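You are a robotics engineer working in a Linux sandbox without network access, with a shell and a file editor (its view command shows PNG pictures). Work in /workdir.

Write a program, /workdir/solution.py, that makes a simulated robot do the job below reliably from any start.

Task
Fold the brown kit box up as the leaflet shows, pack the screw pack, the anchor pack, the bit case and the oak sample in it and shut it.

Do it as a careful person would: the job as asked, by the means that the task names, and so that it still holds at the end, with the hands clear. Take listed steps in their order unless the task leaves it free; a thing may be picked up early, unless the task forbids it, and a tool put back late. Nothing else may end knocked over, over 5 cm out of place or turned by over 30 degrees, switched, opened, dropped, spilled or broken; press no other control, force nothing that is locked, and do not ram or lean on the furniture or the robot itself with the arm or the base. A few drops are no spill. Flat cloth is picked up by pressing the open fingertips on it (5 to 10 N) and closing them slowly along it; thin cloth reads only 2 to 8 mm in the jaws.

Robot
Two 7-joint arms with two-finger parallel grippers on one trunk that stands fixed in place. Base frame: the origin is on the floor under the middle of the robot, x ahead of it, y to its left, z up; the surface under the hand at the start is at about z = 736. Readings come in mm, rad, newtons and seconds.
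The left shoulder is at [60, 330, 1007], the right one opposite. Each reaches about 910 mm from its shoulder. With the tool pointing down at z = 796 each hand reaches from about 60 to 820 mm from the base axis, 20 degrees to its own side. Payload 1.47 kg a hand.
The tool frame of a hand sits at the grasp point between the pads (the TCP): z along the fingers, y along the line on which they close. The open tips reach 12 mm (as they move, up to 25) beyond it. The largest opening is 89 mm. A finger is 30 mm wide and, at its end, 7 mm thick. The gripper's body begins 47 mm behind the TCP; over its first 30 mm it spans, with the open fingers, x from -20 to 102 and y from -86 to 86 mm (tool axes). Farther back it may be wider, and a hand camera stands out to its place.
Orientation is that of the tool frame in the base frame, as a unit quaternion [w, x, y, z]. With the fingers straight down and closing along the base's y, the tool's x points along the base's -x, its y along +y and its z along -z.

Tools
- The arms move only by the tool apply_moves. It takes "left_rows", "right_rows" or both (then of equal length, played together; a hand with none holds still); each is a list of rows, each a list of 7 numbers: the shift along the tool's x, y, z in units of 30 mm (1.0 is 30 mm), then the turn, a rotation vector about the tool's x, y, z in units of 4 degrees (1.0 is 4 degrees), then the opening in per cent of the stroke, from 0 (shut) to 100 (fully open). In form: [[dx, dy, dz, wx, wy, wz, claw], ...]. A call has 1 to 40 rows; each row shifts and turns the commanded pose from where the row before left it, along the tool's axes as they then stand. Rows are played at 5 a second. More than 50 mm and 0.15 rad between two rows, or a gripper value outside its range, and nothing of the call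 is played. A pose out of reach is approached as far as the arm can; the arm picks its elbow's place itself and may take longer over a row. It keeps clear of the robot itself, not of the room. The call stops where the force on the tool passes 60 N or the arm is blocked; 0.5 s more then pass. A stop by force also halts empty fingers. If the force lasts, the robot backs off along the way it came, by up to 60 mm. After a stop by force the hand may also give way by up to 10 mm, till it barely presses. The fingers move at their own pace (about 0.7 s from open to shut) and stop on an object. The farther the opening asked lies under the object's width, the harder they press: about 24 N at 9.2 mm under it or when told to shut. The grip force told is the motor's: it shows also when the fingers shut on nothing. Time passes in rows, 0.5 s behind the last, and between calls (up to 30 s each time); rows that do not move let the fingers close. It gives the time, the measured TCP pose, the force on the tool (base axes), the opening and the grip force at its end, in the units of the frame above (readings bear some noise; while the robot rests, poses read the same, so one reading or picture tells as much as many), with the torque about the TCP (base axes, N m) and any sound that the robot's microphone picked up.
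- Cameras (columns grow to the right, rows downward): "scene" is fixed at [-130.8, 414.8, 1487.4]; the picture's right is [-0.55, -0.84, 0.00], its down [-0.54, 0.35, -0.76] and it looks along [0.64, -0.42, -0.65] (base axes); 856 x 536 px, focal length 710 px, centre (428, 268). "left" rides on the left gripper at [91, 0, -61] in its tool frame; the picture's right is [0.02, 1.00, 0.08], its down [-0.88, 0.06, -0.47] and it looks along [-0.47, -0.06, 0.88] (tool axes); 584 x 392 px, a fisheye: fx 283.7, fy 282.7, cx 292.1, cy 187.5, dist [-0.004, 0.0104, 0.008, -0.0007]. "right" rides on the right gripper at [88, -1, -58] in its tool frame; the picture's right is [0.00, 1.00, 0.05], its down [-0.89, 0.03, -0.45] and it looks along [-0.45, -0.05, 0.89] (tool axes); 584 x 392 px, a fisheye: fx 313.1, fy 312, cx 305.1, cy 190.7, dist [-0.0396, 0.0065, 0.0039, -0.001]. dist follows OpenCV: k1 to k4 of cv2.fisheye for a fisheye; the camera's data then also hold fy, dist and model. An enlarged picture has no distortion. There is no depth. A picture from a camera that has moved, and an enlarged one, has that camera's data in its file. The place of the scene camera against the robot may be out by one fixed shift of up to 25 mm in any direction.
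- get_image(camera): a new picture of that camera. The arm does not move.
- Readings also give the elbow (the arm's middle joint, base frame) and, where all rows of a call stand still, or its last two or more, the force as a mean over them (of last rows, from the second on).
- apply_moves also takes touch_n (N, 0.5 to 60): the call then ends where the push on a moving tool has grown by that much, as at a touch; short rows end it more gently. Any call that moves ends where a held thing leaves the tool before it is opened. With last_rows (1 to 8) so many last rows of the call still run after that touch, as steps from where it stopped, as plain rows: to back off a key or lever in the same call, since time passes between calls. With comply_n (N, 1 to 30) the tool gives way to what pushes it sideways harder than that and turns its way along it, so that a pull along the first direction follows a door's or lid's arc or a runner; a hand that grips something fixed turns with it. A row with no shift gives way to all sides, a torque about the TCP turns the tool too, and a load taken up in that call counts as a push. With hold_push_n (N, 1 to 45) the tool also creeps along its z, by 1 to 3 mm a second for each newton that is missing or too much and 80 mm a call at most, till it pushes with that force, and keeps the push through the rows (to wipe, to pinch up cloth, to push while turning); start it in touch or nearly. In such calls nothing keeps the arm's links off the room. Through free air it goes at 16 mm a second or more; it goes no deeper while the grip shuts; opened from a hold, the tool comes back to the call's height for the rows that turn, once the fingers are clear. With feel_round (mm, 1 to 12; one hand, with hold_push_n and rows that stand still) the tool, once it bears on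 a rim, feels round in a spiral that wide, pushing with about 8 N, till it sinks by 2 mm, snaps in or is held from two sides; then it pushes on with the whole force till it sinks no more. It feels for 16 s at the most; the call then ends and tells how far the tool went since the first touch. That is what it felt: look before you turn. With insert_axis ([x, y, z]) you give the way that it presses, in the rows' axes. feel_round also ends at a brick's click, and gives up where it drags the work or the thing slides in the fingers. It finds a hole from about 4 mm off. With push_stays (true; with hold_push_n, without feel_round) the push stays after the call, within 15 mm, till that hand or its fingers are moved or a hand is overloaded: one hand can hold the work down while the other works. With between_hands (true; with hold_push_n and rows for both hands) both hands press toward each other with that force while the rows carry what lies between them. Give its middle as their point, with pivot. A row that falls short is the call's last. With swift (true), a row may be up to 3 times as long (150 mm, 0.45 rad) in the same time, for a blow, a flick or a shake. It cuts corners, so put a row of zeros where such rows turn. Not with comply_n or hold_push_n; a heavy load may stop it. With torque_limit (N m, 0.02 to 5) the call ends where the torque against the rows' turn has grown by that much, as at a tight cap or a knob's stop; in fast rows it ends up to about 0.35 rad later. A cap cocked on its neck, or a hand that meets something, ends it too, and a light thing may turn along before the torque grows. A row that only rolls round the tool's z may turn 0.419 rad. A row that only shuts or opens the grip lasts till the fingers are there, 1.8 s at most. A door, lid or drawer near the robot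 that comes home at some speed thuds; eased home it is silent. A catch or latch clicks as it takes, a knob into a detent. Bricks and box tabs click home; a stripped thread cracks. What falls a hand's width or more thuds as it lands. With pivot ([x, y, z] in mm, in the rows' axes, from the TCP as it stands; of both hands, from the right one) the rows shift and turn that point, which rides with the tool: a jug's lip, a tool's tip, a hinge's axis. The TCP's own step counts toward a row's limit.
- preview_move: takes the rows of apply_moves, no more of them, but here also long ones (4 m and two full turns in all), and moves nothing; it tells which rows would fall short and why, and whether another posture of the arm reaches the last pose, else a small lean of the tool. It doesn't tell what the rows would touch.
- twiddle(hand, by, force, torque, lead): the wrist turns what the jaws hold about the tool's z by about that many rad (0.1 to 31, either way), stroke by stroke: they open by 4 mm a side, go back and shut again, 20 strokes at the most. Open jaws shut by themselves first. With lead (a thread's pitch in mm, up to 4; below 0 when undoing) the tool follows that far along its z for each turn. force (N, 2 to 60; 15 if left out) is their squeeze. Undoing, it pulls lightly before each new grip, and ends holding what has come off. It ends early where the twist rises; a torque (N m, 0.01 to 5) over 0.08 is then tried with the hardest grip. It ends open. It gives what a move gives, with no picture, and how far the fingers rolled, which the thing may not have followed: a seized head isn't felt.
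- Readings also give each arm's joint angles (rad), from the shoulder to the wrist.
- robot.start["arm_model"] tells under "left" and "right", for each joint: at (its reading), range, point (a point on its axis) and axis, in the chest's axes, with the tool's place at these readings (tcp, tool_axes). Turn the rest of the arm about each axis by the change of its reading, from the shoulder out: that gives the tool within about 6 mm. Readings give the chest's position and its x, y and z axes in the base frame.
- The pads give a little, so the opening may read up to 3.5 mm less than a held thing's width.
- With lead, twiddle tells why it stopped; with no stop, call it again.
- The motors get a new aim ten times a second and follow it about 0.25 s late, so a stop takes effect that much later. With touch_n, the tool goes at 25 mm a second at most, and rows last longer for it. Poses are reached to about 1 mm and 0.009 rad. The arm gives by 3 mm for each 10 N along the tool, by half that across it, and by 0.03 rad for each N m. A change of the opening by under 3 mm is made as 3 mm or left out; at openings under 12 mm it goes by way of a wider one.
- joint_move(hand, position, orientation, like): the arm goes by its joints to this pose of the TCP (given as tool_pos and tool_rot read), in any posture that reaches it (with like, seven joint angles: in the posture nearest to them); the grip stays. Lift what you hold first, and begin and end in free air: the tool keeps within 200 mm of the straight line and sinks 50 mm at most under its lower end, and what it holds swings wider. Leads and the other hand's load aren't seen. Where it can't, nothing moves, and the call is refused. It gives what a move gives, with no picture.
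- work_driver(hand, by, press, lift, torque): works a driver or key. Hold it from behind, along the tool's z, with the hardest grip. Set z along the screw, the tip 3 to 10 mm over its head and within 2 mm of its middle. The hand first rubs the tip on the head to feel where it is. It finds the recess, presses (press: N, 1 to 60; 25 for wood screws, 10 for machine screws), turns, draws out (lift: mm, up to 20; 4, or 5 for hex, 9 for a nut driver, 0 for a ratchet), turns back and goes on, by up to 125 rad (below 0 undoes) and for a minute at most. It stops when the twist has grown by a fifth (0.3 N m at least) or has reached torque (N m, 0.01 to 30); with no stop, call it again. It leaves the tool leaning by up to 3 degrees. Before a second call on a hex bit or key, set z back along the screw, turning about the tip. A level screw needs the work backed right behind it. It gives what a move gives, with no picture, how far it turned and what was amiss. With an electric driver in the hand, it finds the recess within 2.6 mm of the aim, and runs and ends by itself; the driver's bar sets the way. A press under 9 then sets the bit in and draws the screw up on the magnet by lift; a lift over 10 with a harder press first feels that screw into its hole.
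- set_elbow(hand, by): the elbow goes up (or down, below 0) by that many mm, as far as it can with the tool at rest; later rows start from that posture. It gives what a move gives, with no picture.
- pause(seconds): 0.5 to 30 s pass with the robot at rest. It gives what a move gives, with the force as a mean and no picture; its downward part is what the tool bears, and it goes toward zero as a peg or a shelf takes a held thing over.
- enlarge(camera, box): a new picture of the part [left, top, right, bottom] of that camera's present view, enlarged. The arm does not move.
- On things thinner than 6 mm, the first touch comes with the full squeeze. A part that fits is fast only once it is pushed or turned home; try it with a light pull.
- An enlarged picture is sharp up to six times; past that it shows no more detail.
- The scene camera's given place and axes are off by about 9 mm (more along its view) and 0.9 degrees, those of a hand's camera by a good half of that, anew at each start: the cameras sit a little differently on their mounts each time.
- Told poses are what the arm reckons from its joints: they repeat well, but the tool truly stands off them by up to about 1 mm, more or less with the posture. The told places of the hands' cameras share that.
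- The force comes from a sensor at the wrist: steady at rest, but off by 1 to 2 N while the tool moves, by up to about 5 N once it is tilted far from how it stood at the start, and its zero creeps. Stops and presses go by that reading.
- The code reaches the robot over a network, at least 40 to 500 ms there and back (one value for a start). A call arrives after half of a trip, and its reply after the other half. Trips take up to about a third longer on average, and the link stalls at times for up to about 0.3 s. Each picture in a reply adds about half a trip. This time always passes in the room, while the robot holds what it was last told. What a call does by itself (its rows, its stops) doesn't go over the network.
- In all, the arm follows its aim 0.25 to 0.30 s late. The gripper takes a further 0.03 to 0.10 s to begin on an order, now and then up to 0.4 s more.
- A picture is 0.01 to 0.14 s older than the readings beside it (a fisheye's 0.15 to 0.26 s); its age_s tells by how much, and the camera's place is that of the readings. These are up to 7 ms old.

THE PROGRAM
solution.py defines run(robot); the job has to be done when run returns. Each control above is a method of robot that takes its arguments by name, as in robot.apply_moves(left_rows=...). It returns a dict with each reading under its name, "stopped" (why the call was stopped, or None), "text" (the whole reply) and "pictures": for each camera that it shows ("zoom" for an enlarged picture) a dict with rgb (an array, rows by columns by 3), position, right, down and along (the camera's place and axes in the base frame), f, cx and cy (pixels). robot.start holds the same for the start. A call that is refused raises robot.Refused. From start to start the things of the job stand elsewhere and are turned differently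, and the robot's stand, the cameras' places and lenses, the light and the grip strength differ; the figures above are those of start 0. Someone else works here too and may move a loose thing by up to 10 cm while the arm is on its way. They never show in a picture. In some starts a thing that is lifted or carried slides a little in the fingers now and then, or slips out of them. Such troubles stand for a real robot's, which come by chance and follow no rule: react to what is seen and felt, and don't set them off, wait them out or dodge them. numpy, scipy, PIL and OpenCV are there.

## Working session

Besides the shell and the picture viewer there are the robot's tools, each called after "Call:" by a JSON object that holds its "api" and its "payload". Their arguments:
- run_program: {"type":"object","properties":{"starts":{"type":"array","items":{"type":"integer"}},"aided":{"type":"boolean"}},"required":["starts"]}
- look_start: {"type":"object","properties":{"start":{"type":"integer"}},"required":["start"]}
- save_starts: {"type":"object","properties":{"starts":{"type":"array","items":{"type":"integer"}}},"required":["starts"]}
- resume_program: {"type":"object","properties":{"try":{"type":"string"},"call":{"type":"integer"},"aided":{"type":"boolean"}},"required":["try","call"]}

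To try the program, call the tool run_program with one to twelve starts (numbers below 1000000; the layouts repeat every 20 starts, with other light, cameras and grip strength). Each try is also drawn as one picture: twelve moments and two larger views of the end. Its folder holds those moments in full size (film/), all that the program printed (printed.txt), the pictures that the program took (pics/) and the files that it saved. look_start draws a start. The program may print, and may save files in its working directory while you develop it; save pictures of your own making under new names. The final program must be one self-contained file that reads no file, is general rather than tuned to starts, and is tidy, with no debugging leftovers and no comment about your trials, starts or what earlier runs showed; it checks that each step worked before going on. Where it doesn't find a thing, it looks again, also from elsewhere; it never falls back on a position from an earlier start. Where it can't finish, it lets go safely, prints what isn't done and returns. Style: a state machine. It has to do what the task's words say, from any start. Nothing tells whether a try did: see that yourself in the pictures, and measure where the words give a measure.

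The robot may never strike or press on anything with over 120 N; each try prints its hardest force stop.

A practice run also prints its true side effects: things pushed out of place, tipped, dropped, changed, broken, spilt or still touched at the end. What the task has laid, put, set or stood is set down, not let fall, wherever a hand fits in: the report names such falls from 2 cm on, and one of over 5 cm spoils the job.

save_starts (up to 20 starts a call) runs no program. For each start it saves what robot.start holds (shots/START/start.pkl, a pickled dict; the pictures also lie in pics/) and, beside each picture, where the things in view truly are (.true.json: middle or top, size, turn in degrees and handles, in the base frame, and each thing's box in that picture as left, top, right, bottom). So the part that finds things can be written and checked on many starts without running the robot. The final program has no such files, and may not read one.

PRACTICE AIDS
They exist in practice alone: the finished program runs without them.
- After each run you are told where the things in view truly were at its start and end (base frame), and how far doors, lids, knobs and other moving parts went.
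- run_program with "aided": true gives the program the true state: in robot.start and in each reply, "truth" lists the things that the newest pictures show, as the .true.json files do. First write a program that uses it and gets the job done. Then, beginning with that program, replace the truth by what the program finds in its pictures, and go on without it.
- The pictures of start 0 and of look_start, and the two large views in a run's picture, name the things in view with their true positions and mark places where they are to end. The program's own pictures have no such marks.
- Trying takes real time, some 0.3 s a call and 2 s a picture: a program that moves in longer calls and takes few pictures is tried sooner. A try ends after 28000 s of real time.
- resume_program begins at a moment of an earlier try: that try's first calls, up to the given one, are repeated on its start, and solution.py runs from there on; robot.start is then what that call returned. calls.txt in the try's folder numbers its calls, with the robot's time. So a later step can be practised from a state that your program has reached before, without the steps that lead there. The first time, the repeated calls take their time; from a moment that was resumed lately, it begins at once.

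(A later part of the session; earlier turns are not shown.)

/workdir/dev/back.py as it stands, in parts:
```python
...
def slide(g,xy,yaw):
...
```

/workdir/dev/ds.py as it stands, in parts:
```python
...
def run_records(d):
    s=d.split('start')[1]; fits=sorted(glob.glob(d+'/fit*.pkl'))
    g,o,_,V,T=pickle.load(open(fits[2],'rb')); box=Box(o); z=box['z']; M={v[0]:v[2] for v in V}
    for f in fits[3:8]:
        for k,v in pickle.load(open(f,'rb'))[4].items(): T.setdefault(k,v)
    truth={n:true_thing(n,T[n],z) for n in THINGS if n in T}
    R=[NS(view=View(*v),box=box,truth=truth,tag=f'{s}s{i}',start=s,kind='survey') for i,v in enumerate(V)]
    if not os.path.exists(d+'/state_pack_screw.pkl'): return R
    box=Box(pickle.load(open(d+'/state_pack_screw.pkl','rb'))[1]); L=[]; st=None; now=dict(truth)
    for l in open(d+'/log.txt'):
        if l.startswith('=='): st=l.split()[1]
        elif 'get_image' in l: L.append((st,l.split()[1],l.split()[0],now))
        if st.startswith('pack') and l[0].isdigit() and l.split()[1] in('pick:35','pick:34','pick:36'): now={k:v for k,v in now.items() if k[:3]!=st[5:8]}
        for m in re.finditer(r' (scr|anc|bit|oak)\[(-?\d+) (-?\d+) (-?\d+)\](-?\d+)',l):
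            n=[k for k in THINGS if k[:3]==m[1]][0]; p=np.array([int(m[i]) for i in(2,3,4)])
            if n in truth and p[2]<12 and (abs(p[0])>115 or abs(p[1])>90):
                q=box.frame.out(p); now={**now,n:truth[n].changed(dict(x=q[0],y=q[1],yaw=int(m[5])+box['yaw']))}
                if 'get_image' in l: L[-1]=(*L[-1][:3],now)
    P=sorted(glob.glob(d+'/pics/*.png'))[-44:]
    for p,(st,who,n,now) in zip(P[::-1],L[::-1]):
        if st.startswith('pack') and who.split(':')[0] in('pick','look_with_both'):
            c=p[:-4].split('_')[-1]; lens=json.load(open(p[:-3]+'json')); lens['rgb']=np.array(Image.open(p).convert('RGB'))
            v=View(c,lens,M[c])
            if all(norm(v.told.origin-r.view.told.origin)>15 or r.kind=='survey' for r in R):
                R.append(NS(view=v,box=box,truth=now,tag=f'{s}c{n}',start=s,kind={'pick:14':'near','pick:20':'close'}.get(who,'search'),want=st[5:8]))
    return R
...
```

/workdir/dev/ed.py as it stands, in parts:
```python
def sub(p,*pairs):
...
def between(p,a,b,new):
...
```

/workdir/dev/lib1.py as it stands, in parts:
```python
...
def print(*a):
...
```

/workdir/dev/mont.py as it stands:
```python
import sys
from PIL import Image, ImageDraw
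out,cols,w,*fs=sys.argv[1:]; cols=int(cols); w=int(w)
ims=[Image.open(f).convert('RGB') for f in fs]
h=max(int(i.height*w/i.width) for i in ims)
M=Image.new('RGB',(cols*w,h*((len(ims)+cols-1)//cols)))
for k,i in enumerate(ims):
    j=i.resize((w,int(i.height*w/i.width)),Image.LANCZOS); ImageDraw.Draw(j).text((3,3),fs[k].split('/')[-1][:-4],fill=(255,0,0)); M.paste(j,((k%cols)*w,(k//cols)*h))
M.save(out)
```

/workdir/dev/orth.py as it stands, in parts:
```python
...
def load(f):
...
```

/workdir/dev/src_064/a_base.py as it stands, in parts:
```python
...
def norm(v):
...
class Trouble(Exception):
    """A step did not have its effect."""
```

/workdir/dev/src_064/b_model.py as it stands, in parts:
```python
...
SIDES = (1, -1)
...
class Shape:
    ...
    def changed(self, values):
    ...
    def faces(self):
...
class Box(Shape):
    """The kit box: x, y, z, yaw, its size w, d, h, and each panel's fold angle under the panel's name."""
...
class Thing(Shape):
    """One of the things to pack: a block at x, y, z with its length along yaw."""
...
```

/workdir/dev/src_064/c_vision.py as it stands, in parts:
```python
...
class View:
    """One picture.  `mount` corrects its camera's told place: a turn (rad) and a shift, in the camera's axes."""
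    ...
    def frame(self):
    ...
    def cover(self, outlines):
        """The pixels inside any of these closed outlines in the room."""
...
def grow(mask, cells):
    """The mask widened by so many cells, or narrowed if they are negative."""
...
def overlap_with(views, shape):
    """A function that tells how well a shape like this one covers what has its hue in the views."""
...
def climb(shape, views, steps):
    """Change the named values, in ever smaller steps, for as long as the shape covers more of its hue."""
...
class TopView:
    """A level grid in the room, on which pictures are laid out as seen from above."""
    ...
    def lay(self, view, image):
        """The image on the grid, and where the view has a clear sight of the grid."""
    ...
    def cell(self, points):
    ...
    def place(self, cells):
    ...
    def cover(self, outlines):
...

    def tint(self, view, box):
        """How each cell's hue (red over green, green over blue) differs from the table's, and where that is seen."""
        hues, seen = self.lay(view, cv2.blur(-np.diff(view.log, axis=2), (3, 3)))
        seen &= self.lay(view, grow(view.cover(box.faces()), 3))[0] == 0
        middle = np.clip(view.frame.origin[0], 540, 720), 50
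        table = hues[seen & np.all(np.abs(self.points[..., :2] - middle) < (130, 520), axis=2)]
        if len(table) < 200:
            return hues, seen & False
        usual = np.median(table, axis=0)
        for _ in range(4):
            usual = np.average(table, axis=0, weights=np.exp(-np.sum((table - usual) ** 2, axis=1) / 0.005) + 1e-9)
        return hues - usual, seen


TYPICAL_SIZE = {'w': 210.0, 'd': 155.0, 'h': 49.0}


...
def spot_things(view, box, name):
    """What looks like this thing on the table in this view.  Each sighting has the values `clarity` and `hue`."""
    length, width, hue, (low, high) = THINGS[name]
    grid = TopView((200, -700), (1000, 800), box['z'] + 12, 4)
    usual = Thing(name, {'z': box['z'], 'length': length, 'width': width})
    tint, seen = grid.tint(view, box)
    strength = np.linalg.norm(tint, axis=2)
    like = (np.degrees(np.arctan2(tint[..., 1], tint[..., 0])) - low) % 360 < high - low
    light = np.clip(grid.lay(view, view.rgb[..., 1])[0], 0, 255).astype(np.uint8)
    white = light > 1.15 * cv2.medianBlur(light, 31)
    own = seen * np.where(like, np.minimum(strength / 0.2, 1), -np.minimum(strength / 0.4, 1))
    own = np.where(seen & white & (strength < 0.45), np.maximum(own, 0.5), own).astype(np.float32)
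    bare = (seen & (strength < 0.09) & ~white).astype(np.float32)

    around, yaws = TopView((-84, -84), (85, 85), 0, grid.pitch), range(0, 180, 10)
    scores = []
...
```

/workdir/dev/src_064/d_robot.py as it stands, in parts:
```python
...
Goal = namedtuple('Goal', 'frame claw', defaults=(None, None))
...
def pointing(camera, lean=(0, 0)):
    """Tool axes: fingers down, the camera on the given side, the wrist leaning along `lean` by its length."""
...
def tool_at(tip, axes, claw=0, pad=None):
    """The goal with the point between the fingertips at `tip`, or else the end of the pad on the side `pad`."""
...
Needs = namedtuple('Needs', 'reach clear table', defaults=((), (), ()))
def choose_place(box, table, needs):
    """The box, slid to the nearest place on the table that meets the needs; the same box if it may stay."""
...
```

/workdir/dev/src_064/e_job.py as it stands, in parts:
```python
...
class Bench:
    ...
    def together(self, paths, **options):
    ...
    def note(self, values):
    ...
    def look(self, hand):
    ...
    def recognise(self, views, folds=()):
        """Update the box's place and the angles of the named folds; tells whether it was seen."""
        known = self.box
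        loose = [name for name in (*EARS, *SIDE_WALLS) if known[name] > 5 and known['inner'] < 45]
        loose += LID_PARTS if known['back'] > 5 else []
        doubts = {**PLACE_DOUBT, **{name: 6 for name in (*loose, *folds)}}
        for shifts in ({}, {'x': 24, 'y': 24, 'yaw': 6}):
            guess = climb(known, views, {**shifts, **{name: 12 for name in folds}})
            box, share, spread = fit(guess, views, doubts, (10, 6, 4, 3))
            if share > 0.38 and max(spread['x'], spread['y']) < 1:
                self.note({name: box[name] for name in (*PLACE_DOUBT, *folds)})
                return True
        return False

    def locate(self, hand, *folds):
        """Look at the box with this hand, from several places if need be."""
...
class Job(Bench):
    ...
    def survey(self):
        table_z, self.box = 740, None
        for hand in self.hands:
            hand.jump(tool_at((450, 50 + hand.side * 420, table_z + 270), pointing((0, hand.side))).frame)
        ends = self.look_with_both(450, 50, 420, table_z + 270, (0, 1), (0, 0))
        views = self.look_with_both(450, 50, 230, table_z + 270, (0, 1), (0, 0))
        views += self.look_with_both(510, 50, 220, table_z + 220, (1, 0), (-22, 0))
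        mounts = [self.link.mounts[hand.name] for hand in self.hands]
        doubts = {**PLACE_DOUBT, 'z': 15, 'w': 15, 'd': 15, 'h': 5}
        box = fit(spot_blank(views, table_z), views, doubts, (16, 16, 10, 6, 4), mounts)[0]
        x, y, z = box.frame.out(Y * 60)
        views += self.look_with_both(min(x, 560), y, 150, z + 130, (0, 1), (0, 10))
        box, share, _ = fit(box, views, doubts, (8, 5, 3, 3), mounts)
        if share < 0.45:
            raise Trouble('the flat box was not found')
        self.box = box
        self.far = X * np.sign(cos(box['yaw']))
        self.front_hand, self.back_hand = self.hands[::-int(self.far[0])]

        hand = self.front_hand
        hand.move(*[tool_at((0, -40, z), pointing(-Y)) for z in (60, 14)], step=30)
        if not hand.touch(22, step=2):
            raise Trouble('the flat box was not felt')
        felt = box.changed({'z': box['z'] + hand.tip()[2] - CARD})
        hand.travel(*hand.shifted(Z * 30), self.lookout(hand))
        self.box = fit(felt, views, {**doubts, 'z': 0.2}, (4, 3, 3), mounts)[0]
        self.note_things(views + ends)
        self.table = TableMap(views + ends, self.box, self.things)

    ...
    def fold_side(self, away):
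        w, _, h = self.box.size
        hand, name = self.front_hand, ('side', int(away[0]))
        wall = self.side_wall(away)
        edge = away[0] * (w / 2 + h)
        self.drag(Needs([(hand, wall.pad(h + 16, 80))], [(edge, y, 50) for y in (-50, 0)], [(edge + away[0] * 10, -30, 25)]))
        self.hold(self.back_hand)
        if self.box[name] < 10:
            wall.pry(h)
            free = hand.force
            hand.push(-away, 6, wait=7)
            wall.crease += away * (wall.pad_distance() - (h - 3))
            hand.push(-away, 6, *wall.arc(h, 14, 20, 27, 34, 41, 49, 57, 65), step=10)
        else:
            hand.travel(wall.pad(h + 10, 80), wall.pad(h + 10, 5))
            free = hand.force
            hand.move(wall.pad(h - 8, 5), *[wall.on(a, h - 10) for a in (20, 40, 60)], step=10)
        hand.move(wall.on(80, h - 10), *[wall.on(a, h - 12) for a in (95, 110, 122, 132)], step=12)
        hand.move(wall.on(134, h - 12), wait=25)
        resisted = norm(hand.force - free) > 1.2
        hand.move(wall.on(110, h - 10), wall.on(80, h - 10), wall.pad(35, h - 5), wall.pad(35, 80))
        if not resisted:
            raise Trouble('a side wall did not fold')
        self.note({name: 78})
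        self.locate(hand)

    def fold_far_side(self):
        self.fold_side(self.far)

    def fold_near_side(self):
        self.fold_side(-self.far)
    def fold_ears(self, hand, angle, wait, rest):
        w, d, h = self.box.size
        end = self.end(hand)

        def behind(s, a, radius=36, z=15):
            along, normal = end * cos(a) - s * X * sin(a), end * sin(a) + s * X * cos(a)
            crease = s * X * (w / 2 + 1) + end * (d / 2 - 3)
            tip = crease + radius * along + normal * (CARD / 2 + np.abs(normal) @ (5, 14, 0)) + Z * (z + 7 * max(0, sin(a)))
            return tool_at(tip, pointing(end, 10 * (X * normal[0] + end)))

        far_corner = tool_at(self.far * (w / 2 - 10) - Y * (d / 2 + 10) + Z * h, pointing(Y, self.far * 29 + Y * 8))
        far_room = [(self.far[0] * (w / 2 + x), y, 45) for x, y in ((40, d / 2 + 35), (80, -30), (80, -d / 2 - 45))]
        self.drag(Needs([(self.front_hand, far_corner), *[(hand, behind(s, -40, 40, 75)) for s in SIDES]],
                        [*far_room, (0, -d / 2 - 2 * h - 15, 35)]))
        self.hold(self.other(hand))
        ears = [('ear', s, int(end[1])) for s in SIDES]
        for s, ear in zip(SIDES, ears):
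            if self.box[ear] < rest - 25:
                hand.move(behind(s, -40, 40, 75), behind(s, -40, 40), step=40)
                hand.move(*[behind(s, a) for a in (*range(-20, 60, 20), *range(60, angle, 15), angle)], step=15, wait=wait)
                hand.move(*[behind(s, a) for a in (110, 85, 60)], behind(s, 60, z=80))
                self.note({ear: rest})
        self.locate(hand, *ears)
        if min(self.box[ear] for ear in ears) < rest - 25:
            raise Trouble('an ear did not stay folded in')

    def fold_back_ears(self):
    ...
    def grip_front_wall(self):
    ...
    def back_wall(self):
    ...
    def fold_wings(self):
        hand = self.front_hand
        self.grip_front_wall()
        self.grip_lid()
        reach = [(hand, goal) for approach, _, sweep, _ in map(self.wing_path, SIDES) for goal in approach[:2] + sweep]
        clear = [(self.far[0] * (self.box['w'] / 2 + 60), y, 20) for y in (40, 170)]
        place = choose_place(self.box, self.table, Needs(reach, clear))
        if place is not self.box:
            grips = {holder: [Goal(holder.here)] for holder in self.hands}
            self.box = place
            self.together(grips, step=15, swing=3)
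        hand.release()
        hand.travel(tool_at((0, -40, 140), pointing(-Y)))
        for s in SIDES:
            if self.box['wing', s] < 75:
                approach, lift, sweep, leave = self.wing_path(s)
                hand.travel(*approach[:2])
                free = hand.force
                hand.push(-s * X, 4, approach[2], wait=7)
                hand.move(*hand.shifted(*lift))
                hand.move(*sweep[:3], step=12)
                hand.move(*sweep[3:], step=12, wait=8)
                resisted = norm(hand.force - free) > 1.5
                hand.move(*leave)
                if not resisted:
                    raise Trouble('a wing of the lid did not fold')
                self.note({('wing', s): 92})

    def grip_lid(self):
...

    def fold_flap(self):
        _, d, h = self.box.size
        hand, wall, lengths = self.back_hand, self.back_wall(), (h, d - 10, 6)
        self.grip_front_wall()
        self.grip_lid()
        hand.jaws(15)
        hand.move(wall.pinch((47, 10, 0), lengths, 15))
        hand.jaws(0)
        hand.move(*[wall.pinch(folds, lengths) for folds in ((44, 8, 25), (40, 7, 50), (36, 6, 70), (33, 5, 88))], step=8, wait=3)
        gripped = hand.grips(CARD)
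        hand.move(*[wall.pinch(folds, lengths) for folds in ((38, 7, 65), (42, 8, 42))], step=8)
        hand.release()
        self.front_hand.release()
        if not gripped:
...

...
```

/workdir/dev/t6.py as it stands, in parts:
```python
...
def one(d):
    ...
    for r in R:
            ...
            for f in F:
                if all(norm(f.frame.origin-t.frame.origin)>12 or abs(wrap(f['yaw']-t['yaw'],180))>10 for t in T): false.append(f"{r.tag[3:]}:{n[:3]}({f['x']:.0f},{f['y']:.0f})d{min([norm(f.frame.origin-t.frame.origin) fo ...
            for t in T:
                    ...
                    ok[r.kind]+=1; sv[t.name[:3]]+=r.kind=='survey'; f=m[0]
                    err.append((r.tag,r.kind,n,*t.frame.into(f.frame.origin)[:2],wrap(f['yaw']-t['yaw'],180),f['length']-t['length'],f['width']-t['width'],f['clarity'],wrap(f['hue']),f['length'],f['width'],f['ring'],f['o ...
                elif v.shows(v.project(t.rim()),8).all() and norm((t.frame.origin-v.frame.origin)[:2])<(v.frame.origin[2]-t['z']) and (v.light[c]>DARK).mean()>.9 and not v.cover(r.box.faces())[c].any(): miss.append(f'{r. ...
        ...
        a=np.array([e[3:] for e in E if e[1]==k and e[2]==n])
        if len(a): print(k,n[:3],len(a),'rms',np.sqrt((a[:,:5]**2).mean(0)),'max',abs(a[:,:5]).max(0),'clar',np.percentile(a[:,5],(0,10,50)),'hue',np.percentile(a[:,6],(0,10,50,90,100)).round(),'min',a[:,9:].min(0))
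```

```bash
cd /workdir && cat > dev/tm.py <<'E'
"""draw the table map of a run (state file) with the box: dev/tm.py run state ..."""
exec(open('/workdir/dev/ds.py').read())
ims=[]
for a in sys.argv[1:]:
    d,st=a.split(':'); _,box,t,things,*_=pickle.load(open(f'/workdir/runs/{d}/state_{st}.pkl','rb'))
    g=TopView((100,-650),(1000,800),box['z'],4); im=np.dstack([(t['margins']>0)*120,(t['clearances']>0)*120,0*t['margins']]).astype(np.uint8); im=cv2.resize(im,None,fx=2,fy=2,interpolation=0)
    for s in [Box(box)]+[Thing(n,v) for n,v in things.items()]:
        for f in s.faces()[::3]: cv2.polylines(im,[np.round(g.cell(f)*2+.5).astype(np.int32)],True,(255,255,255))
    ims.append(im[::-1]); print(a,'near edge at y=-300..300',[int(g.place((np.argmax(t['margins'][int(g.cell((0,y))[1])]>0),0))[0]) for y in range(-300,301,100)])
Image.fromarray(np.hstack(ims)).save('/tmp/tm.png')
E
python3 dev/tm.py 064_start224:end; python3 dev/mont.py dev/v.png 3 520 $(ls runs/064_start216/pics/*.png | tail -1) $(ls runs/064_start224/pics/*.png | tail -2)
```

```text
064_start224:end near edge at y=-300..300 [396, 396, 396, 396, 396, 396, 396]
```

View /workdir/dev/v.png

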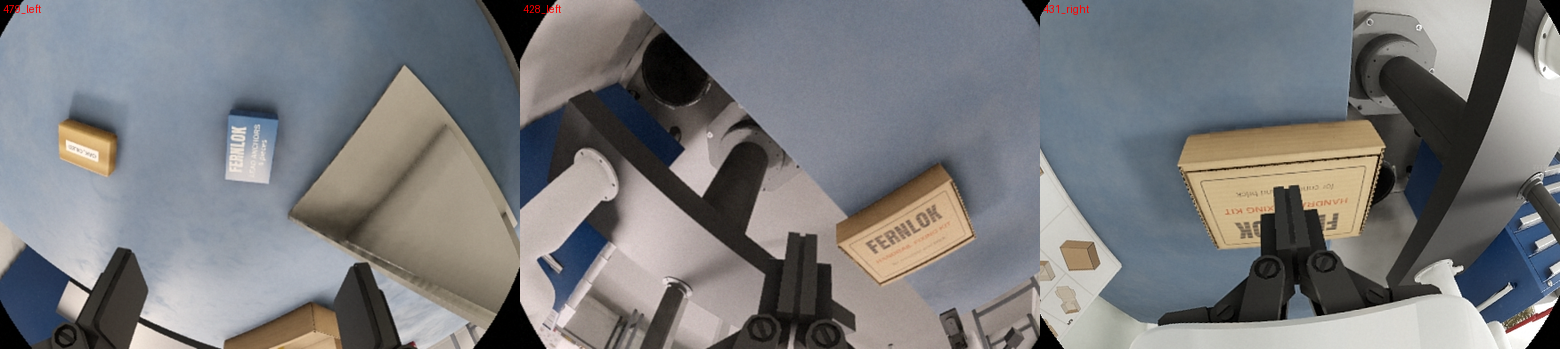

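```bash
cd /workdir && cat > /tmp/k.py <<'E'
exec(open('/workdir/dev/ds.py').read())
for d in sorted(glob.glob('runs/06[34]*')):
    out=[]
    for f in sorted(glob.glob(d+'/fit*.pkl')):
        g,o,doubts,V,T=pickle.load(open(f,'rb'))
        ears=[k for k in doubts if k[0]=='ear']
        if ears and len(ears)>2*len(out):
            ears=ears[-2:]; V=[View(*v) for v in V]; b=Box({**o,**{e:82 for e in ears}}); s=''
            for e in ears:
                for v in V[:2]:
                    ov=overlap_with([v],b); s+=' '+str([int((ov(b.changed({e:a}))-ov(b))/10) for a in (0,40)])
                s+=' |'
            out.append(s)
    print(d[-3:],' || '.join(out))
E
python3 /tmp/k.py
```

```text
210  [-17, -5] [-52, -3] | [30, 6] [-95, -3] | ||  [-14, -13] [-27, -4] | [30, 17] [-118, -4] |
211  [-10, -3] [-77, -3] | [-25, -8] [-89, -4] | ||  [-15, 0] [-85, -5] | [-5, 1] [-116, -3] |
216  [-46, -14] [-72, -11] | [41, -6] [-130, -11] |
218  [-27, -3] [-4, 1] | [0, -4] [-98, -7] | ||  [-2, -1] [-46, -3] | [-3, -7] [-122, -4] |
219  [-48, -15] [-105, -12] | [-27, -9] [-116, -8] | ||  [0, 0] [-109, -11] | [-31, 0] [-131, -6] |
220 
216  [-45, -14] [-72, -12] | [32, -7] [-127, -9] | ||  [-7, -5] [-95, -11] | [-7, -2] [-134, -6] |
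218  [-35, -7] [-2, 1] | [5, -1] [-95, -7] | ||  [0, 1] [-47, -3] | [5, -2] [-122, -5] |
220  [-2, 1] [-65, -9] | [-46, -3] [-142, -11] | ||  [-42, 0] [-82, -4] | [-29, 0] [-150, -13] |
221  [-45, -16] [-15, 0] | [3, -5] [-130, -10] | ||  [-32, 0] [-33, -3] | [-12, 2] [-147, -10] |
222  [-15, 0] [-56, -6] | [11, -5] [-102, -9] | ||  [-17, -12] [-92, -7] | [12, 13] [-134, -8] |
224  [-39, -16] [-114, -3] | [-47, -11] [-14, 0] | ||  [-33, -1] [-96, -1] | [-56, -8] [-2, 1] |
225  [13, -7] [-115, -9] | [-33, -9] [-107, -12] | ||  [41, 7] [-157, -7] | [2, 2] [-151, -16] |
232  [-16, -4] [-91, -8] | [12, -3] [-110, -5] | ||  [3, 0] [-110, -8] | [9, 11] [-136, -7] |
233  [-27, -5] [-135, -10] | [-56, -8] [-168, -15] | ||  [-55, 0] [-103, -5] | [-46, 0] [-129, -2] |
234  [-37, -5] [-118, -9] | [25, -9] [-136, -14] | ||  [-34, -2] [-112, -10] | [8, 9] [-130, -3] |
```

```bash
cd /workdir && cat > /tmp/e.py <<'E'
exec(open('dev/ed.py').read())
sub('e_job.py',('''        self.locate(hand, *ears)
        if min(self.box[ear] for ear in ears) < rest - 25:
            raise Trouble('an ear did not stay folded in')
''','''        self.locate(hand)
        overlap = overlap_with([self.look(hand)], self.box)
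        self.note({ear: 5 for ear in ears if overlap(self.box.changed({ear: 5})) > overlap(self.box) + 300})
        if min(self.box[ear] for ear in ears) < rest:
            raise Trouble('an ear did not stay folded in')
'''),("            if self.box[ear] < rest - 25:","            if self.box[ear] < rest:"),
('''        for shifts in ({}, {'x': 24, 'y': 24, 'yaw': 6}):
            guess = climb(known, views,''','''        from_above = [view for view in views if view.told.origin[2] > known['z'] + 120]
        for shifts in ({}, {'x': 24, 'y': 24, 'yaw': 6}):
            guess = climb(known, from_above,'''),
('''        hand = self.front_hand
        self.grip_front_wall()
        self.grip_lid()
        reach =''','''        hand = self.front_hand
        reach ='''),
('''        clear = [(self.far[0] * (self.box['w'] / 2 + 60), y, 20) for y in (40, 170)]
        place = choose_place(self.box, self.table, Needs(reach, clear))
        if place is not self.box:
            grips = {holder: [Goal(holder.here)] for holder in self.hands}
            self.box = place
            self.together(grips, step=15, swing=3)
''','''        self.slide(Needs(reach, [(self.far[0] * (self.box['w'] / 2 + 60), y, 20) for y in (40, 170)]))
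'''),
('''    def fold_flap(self):
        _, d, h = self.box.size
        hand, wall, lengths = self.back_hand, self.back_wall(), (h, d - 10, 6)
        self.grip_front_wall()
        self.grip_lid()
''','''    def slide(self, needs):
        """Take the box by its front wall and its lid, and slide it to a place that meets the needs."""
        self.grip_front_wall()
        self.grip_lid()
        place = choose_place(self.box, self.table, needs)
        if place is not self.box:
            grips = {hand: [Goal(hand.here)] for hand in self.hands}
            self.box = place
            self.together(grips, step=15, swing=3)

    def fold_flap(self):
        """Bring the box to where it can be packed and may stay, and crease the flap of the lid."""
        w, d, h = self.box.size
        hand, wall, lengths = self.back_hand, self.back_wall(), (h, d - 10, 6)
        over_far_side = tool_at(self.far * (w / 2 - 45) + Z * 130, pointing(self.far))
        self.slide(Needs([(each, over_far_side) for each in self.hands], [(x * w / 2, d / 2 + 190, 40) for x in (-1, 0, 1)],
                         [(s * w / 2, e * d / 2, 30) for s in SIDES for e in SIDES]))
'''))
between('c_vision.py',"    def tint(self, view, box):","TYPICAL_SIZE",'''    def tint(self, view, box):
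        """How each cell's hue (red over green, green over blue) differs from the table's, and where that is seen."""
        hues, seen = self.lay(view, cv2.blur(-np.diff(view.log, axis=2), (3, 3)))
        seen &= self.lay(view, grow(view.cover(box.faces()), 3))[0] == 0
        middle = np.clip(view.frame.origin[0], 540, 720), 50
        likely = seen & np.all(np.abs(self.points[..., :2] - middle) < (130, 520), axis=2)
        if likely.sum() < 200:
            return hues, seen & False
        table, nearness = hues[likely], np.linalg.norm(self.points[likely] - view.frame.origin, axis=1) ** -3
        usual = np.percentile(table, 40, axis=0, weights=nearness, method='inverted_cdf')
        for _ in range(4):
            usual = np.average(table, axis=0, weights=nearness * (np.exp(-np.sum((table - usual) ** 2, axis=1) / 0.005) + 1e-9))
        return hues - usual, seen


''')
sub('c_vision.py',('''    strength = np.linalg.norm(tint, axis=2)
''','''    gloss = tint * (seen & (np.linalg.norm(tint, axis=2) < 0.2))[..., None]
    tint -= np.dstack([cv2.medianBlur(np.uint8(part * 500 + 128), 31) - 128.0 for part in np.moveaxis(gloss, 2, 0)]) / 500
    strength = np.linalg.norm(tint, axis=2)
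'''))
s=open('dev/ds.py').read()
s=s.replace("in('pick','look_with_both')","in('pick','confirm','look_with_both')").replace("{'pick:14':'near','pick:20':'close'}","{'pick:14':'near','pick:20':'close','confirm:2':'near'}").replace("in('pick:35','pick:34','pick:36')","in('pick:35','pick:34','pick:36','pick:30')")+"+sorted(glob.glob('/workdir/runs/064_*'))\n"
s=s.replace("]\n+sorted","]+sorted")
open('dev/ds.py','w').write(s)
s=open('dev/t6.py').read()
s=s.replace(",f['ring'],f['own'],f['seen']","").replace("r{f['ring']:.1f}o{f['own']:.1f}s{f['seen']:.1f}","").replace(",'min',a[:,9:].min(0)","").replace("l[:380]","l[:200]")
open('dev/t6.py','w').write(s)
E
python3 /tmp/e.py; python3 -c "import numpy; print(numpy.__version__)"; time OMP_NUM_THREADS=1 python3 dev/t6.py
```

```text
2.3.5
201 ok22 sv[0, 1, 1, 1] MISS  FALSE 
202 ok13 sv[2, 1, 2, 1] MISS c374s:bit FALSE c255:bit(453,-222)d21c0.67 c255:bit(452,-222)d21c0.62 c255:bit(453,-222)d21c0.59
205 ok14 sv[1, 1, 1, 1] MISS  FALSE 
206 ok14 sv[1, 2, 1, 2] MISS  FALSE c285:bit(398,-257)d22c0.38
207 ok14 sv[1, 1, 0, 1] MISS  FALSE 
208 ok19 sv[1, 1, 1, 2] MISS  FALSE s1:scr(816,-15)d385c0.68 s3:scr(445,289)d20c0.42 c251:anc(521,-306)d28c0.87
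210 ok9 sv[1, 1, 2, 1] MISS  FALSE c284:scr(503,-374)d45c0.68
211 ok12 sv[1, 1, 1, 2] MISS  FALSE 
212 ok11 sv[1, 1, 1, 2] MISS s2s:anc FALSE s1:bit(639,-239)d33c0.50
213 ok8 sv[1, 1, 1, 1] MISS  FALSE 
214 ok20 sv[2, 1, 2, 1] MISS  FALSE s3:bit(597,-231)d42c0.38
217 ok13 sv[3, 0, 1, 1] MISS s2s:anc c339n:bit c334s:bit c321s:bit FALSE s2:anc(376,504)d20c0.57 s2:anc(369,505)d15c0.48 c341:bit(398,-280)d143c0.53 c341:bit(398,-281)d143c0.57 c341:bit(398,-280)d143c
203 ok16 sv[0, 1, 1, 1] MISS c268n:oak FALSE c270:scr(517,492)d18c0.66 c270:oak(523,488)d24c0.80 c270:oak(520,486)d25c0.71 c268:oak(517,497)d14c0.83
204 ok18 sv[1, 1, 2, 1] MISS  FALSE 
209 ok16 sv[1, 2, 0, 2] MISS  FALSE c256:oak(567,-341)d20c0.37
215 ok11 sv[1, 0, 1, 1] MISS  FALSE s2:anc(559,589)d16c0.60
216 ok12 sv[3, 2, 1, 1] MISS  FALSE 
218 ok12 sv[1, 1, 0, 1] MISS  FALSE 
220 ok22 sv[1, 1, 2, 2] MISS  FALSE 
221 ok16 sv[1, 1, 1, 1] MISS  FALSE c273:bit(487,388)d20c0.43 c273:bit(497,353)d44c0.76
222 ok17 sv[2, 1, 2, 1] MISS  FALSE 
224 ok17 sv[1, 1, 2, 1] MISS  FALSE s1:scr(874,216)d13c0.49
225 ok16 sv[1, 1, 1, 1] MISS  FALSE c304:scr(565,406)d20c0.64 c304:oak(560,410)d26c0.69
232 ok16 sv[1, 2, 1, 2] MISS  FALSE 
233 ok14 sv[1, 1, 1, 1] MISS  FALSE c297:bit(562,-329)d30c0.36
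234 ok17 sv[2, 1, 1, 1] MISS  FALSE 
survey scr 32 rms [1.54 1.4  0.97 1.26 1.76] max [3.59 3.34 3.   4.   5.  ] clar [0.44 0.74 0.84] hue [44. 46. 52. 56. 61.]
survey anc 28 rms [1.11 1.72 1.   1.2  1.91] max [2.75 3.36 3.   2.   4.  ] clar [0.42 0.55 0.72] hue [-161. -158. -153. -147. -147.]
survey bit 30 rms [1.77 1.28 0.88 2.18 1.02] max [4.13 2.83 2.   7.   2.  ] clar [0.65 0.73 0.82] hue [-0.  2.  6. 10. 13.]
survey oak 33 rms [1.23 1.78 1.18 1.14 0.85] max [4.72 4.71 3.   3.   2.  ] clar [0.38 0.53 0.82] hue [28. 32. 38. 43. 49.]
near scr 40 rms [0.84 1.15 0.82 0.94 1.72] max [2.86 2.24 3.08 2.   5.  ] clar [0.85 0.87 0.92] hue [46. 47. 51. 55. 61.]
near anc 36 rms [0.96 1.12 0.86 1.28 2.08] max [1.78 2.91 3.   3.   4.  ] clar [0.63 0.75 0.84] hue [-166. -157. -152. -149. -147.]
near bit 42 rms [2.08 1.4  0.73 2.97 1.04] max [ 6.74  4.65  2.   11.    2.  ] clar [0.53 0.79 0.86] hue [-1.  0.  6. 11. 12.]
near oak 55 rms [1.28 1.02 0.97 1.74 0.87] max [3.73 5.31 3.   4.   3.  ] clar [0.49 0.65 0.85] hue [28. 31. 37. 47. 52.]
close scr 15 rms [1.34 1.44 0.53 1.51 1.67] max [3.37 3.77 1.   2.   4.  ] clar [0.87 0.89 0.92] hue [47. 47. 53. 56. 61.]
close anc 12 rms [0.64 1.71 1.06 1.38 2.42] max [1.58 3.28 3.   2.   5.  ] clar [0.68 0.76 0.84] hue [-160. -156. -152. -148. -145.]
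close bit 11 rms [2.33 0.92 0.77 2.2  0.67] max [3.97 1.73 1.6  4.   1.  ] clar [0.77 0.82 0.9 ] hue [ 4.  4.  7.  9. 10.]
close oak 13 rms [1.   0.75 0.55 2.39 0.92] max [1.98 1.59 1.   3.   2.  ] clar [0.64 0.82 0.87] hue [30. 31. 35. 44. 47.]
real	4m46.180s
user	9m4.504s
sys	0m3.754s
```

```bash
cd /workdir && wc -l src/*.py && cat src/a_base.py src/b_model.py
```

```text
   80 src/a_base.py
  132 src/b_model.py
  369 src/c_vision.py
  312 src/d_robot.py
  690 src/e_job.py
   43 src/z_run.py
 1626 total
"""Fold the kit box, pack the four things in it and shut it.

Lengths are in mm, angles in degrees and forces in N.  The box frame lies on the table under the middle of
the box's floor, with X across the box, Y from the front wall toward the lid and Z up.
"""
import copy
import re
from collections import Counter, namedtuple
from contextlib import suppress
from functools import partial

import cv2
import numpy as np
from scipy.spatial.transform import Rotation

X, Y, Z = np.eye(3)


def sin(a):
    return np.sin(np.radians(a))


def cos(a):
    return np.cos(np.radians(a))


def bearing(v):
    return float(np.degrees(np.arctan2(v[1], v[0])))


def wrap(a, period=360):
    return (a + period / 2) % period - period / 2


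def vec(*v):
    return np.array([*v, 0, 0][:3], float)


def norm(v):
    return float(np.linalg.norm(v))


def unit(v):
    return np.asarray(v, float) / norm(v)


def turn(axis, angle):
    return cv2.Rodrigues(unit(axis) * np.radians(angle))[0]


class Frame:
    """An origin and three axes (the columns of a matrix)."""

    def __init__(self, origin=(0, 0, 0), axes=None):
        self.origin = np.asarray(origin, float)
        self.axes = np.eye(3) if axes is None else axes

    def out(self, points):
        return np.asarray(points, float) @ self.axes.T + self.origin

    def into(self, points):
        return (np.asarray(points, float) - self.origin) @ self.axes

    def __mul__(self, inner):
        return Frame(self.out(inner.origin), self.axes @ inner.axes)

    def inverse(self):
        return Frame(-self.origin @ self.axes, self.axes.T)


def about(point, axis, angle):
    """The turn about a line, as a frame."""
    axes = turn(axis, angle)
    return Frame(point - axes @ point, axes)


class Trouble(Exception):
    """A step did not have its effect."""


# ---------------------------------------------------------------- shapes

CARD = 3.0
WALL_TOP = 7.0
SIDES = (1, -1)


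def blank_panels(w, d, h):
    """name -> (parent, a point of its crease, direction away from the crease, corners), all in the flat blank."""
    def both_sides(*half):
        return [*half, *[(-x, y) for x, y in half[::-1]]]

    a, b, lid = w / 2, d / 2, d - 10
    top, inner, back = -b - h, -b - h - WALL_TOP, b + h
    flap, wing, foot = h - 9, h - 8.5, inner - h + 3
    tab = [(x * w, foot - y) for x, y in ((0.19, 0), (0.2, 3.3), (0.36, 3.3), (0.37, 0))]
    panels = {
        'floor': (None, (0, 0), Y, both_sides((a, -b), (a, b))),
        'front': ('floor', (0, -b), -Y, both_sides((a + 1.5, top), (a + 1.5, -b))),
        'top': ('front', (0, top), -Y, both_sides((a - 2, inner), (a - 2, top))),
        'inner': ('top', (0, inner), -Y, both_sides(*tab, (a - 5, foot), (a - 2.5, inner))),
        'back': ('floor', (0, b), Y, both_sides((a, b), (a, back))),
        'lid': ('back', (0, back), Y, both_sides((a - 4.5, back), (a - 4.5, back + lid))),
        'flap': ('lid', (0, back + lid), Y, both_sides((a - 9, back + lid), (a - 21, back + lid + flap))),
    }
    for s in SIDES:
        def mirrored(*corners):
            return [(s * x, y) for x, y in corners]

        panels['side', s] = ('floor', (s * a, 0), s * X, mirrored((a, 3 - b), (a + h, 3 - b), (a + h, b - 3), (a, b - 3)))
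        for e, length in ((-1, 0.2 * w + 19), (1, h + 7)):
            ear = ((3, 0), (h - 2, 0), (h - 2, length - 21), (h - 12, length), (3, length))
            panels['ear', s, e] = (('side', s), (0, e * (b - 3)), e * Y,
                                   mirrored(*[(a + x, e * (b - 3 + y)) for x, y in ear]))
        edge = ((5, 0), (8, 0.2), (14, 0.425), (30, 0.75), (52, 1), (lid - 21, 1), (lid - 7, 0))
        panels['wing', s] = ('lid', (s * (a - 4.5), 0), s * X, mirrored(*[(a - 4.5 + x * wing, back + y) for y, x in edge]))
    return panels


class Shape:
    """Flat panels whose place and size are given by named values.  `hue` is the colour axis that sets it off."""
    thickness, hue = CARD, vec(1, 0, -1)

    def __init__(self, values):
        self.values = dict(values)

    def __getitem__(self, name):
        return self.values.get(name, 0.0)

    def changed(self, values):
        other = copy.copy(self)
        other.values = {**self.values, **values}
        return other

    @property
    def frame(self):
        return Frame((self['x'], self['y'], self['z']), turn(Z, self['yaw']))

    def panels(self):
        """name -> (the panel's frame in the room, its corners on its middle plane in that frame)."""
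        raise NotImplementedError

    def edges(self):
        """Start, end and half thickness (as a vector) of every edge of every panel, in the room."""
        rows = []
        for frame, corners in self.panels().values():
            points = frame.out(corners)
            rows += [(p, points[i - 1], frame.axes[:, 2] * self.thickness / 2) for i, p in enumerate(points)]
        return np.array(rows)

    def rim(self):
        """Points along all edges, in the room."""
        edges = self.edges()
        return np.vstack([edges[:, 0] + t * (edges[:, 1] - edges[:, 0]) for t in np.arange(0, 1, 0.2)])

    def faces(self):
        return [frame.out(corners + Z * self.thickness * z) for frame, corners in self.panels().values()
                for z in (-0.5, 0, 0.5)]


class Box(Shape):
    """The kit box: x, y, z, yaw, its size w, d, h, and each panel's fold angle under the panel's name."""

    @property
    def size(self):
        return self['w'], self['d'], self['h']

    def panels(self):
        placed = {}
        for name, (parent, crease, away, corners) in blank_panels(*self.size).items():
            frame = placed[parent][0] if parent else self.frame
            if self[name]:
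                frame = frame * about(vec(*crease, CARD / 2), vec(away[1], -away[0]), self[name])
            placed[name] = frame, np.array([(x, y, CARD / 2) for x, y in corners])
        return placed


# A thing's usual size and hue, and the bearings between which its tint lies against the table's.
Looks = namedtuple('Looks', 'length width hue tints')
THINGS = {
    'screw pack': Looks(78, 50, 54, (30, 110)),
    'anchor pack': Looks(66, 44, 210, (150, 265)),
    'bit case': Looks(112, 28, 3, (-15, 30)),
    'oak sample': Looks(70, 44, 35, (30, 110)),
}


class Thing(Shape):
    """One of the things to pack: a block at x, y, z with its length along yaw."""
    thickness = 18.0

    def __init__(self, name, values):
        super().__init__(values)
        self.name = name

    def gap(self, points):
        """How far outside its outline the points lie, seen from above."""
        beyond = np.abs(self.frame.into(points)[..., :2]) - (self['length'] / 2, self['width'] / 2)
        return np.linalg.norm(np.maximum(beyond, 0), axis=-1) + np.minimum(beyond.max(axis=-1), 0)

    def misfit(self, known):
        """How unlike its name this sighting is, and how far from where that thing is known to lie."""
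        looks = THINGS[self.name]
        moved = min(norm(self.frame.origin - known[self.name].frame.origin), 150) if self.name in known else 0
        return (abs(wrap(self['hue'] - looks.hue)) / 10 + abs(self['length'] + self['width'] - looks.length - looks.width) / 8
                + moved / 50 - 4 * self['clarity'])

    def panels(self):
        half = vec(self['length'], self['width'], self.thickness) / 2
        return {self.name: (self.frame, half * [(1, 1, 1), (-1, 1, 1), (-1, -1, 1), (1, -1, 1)])}
```

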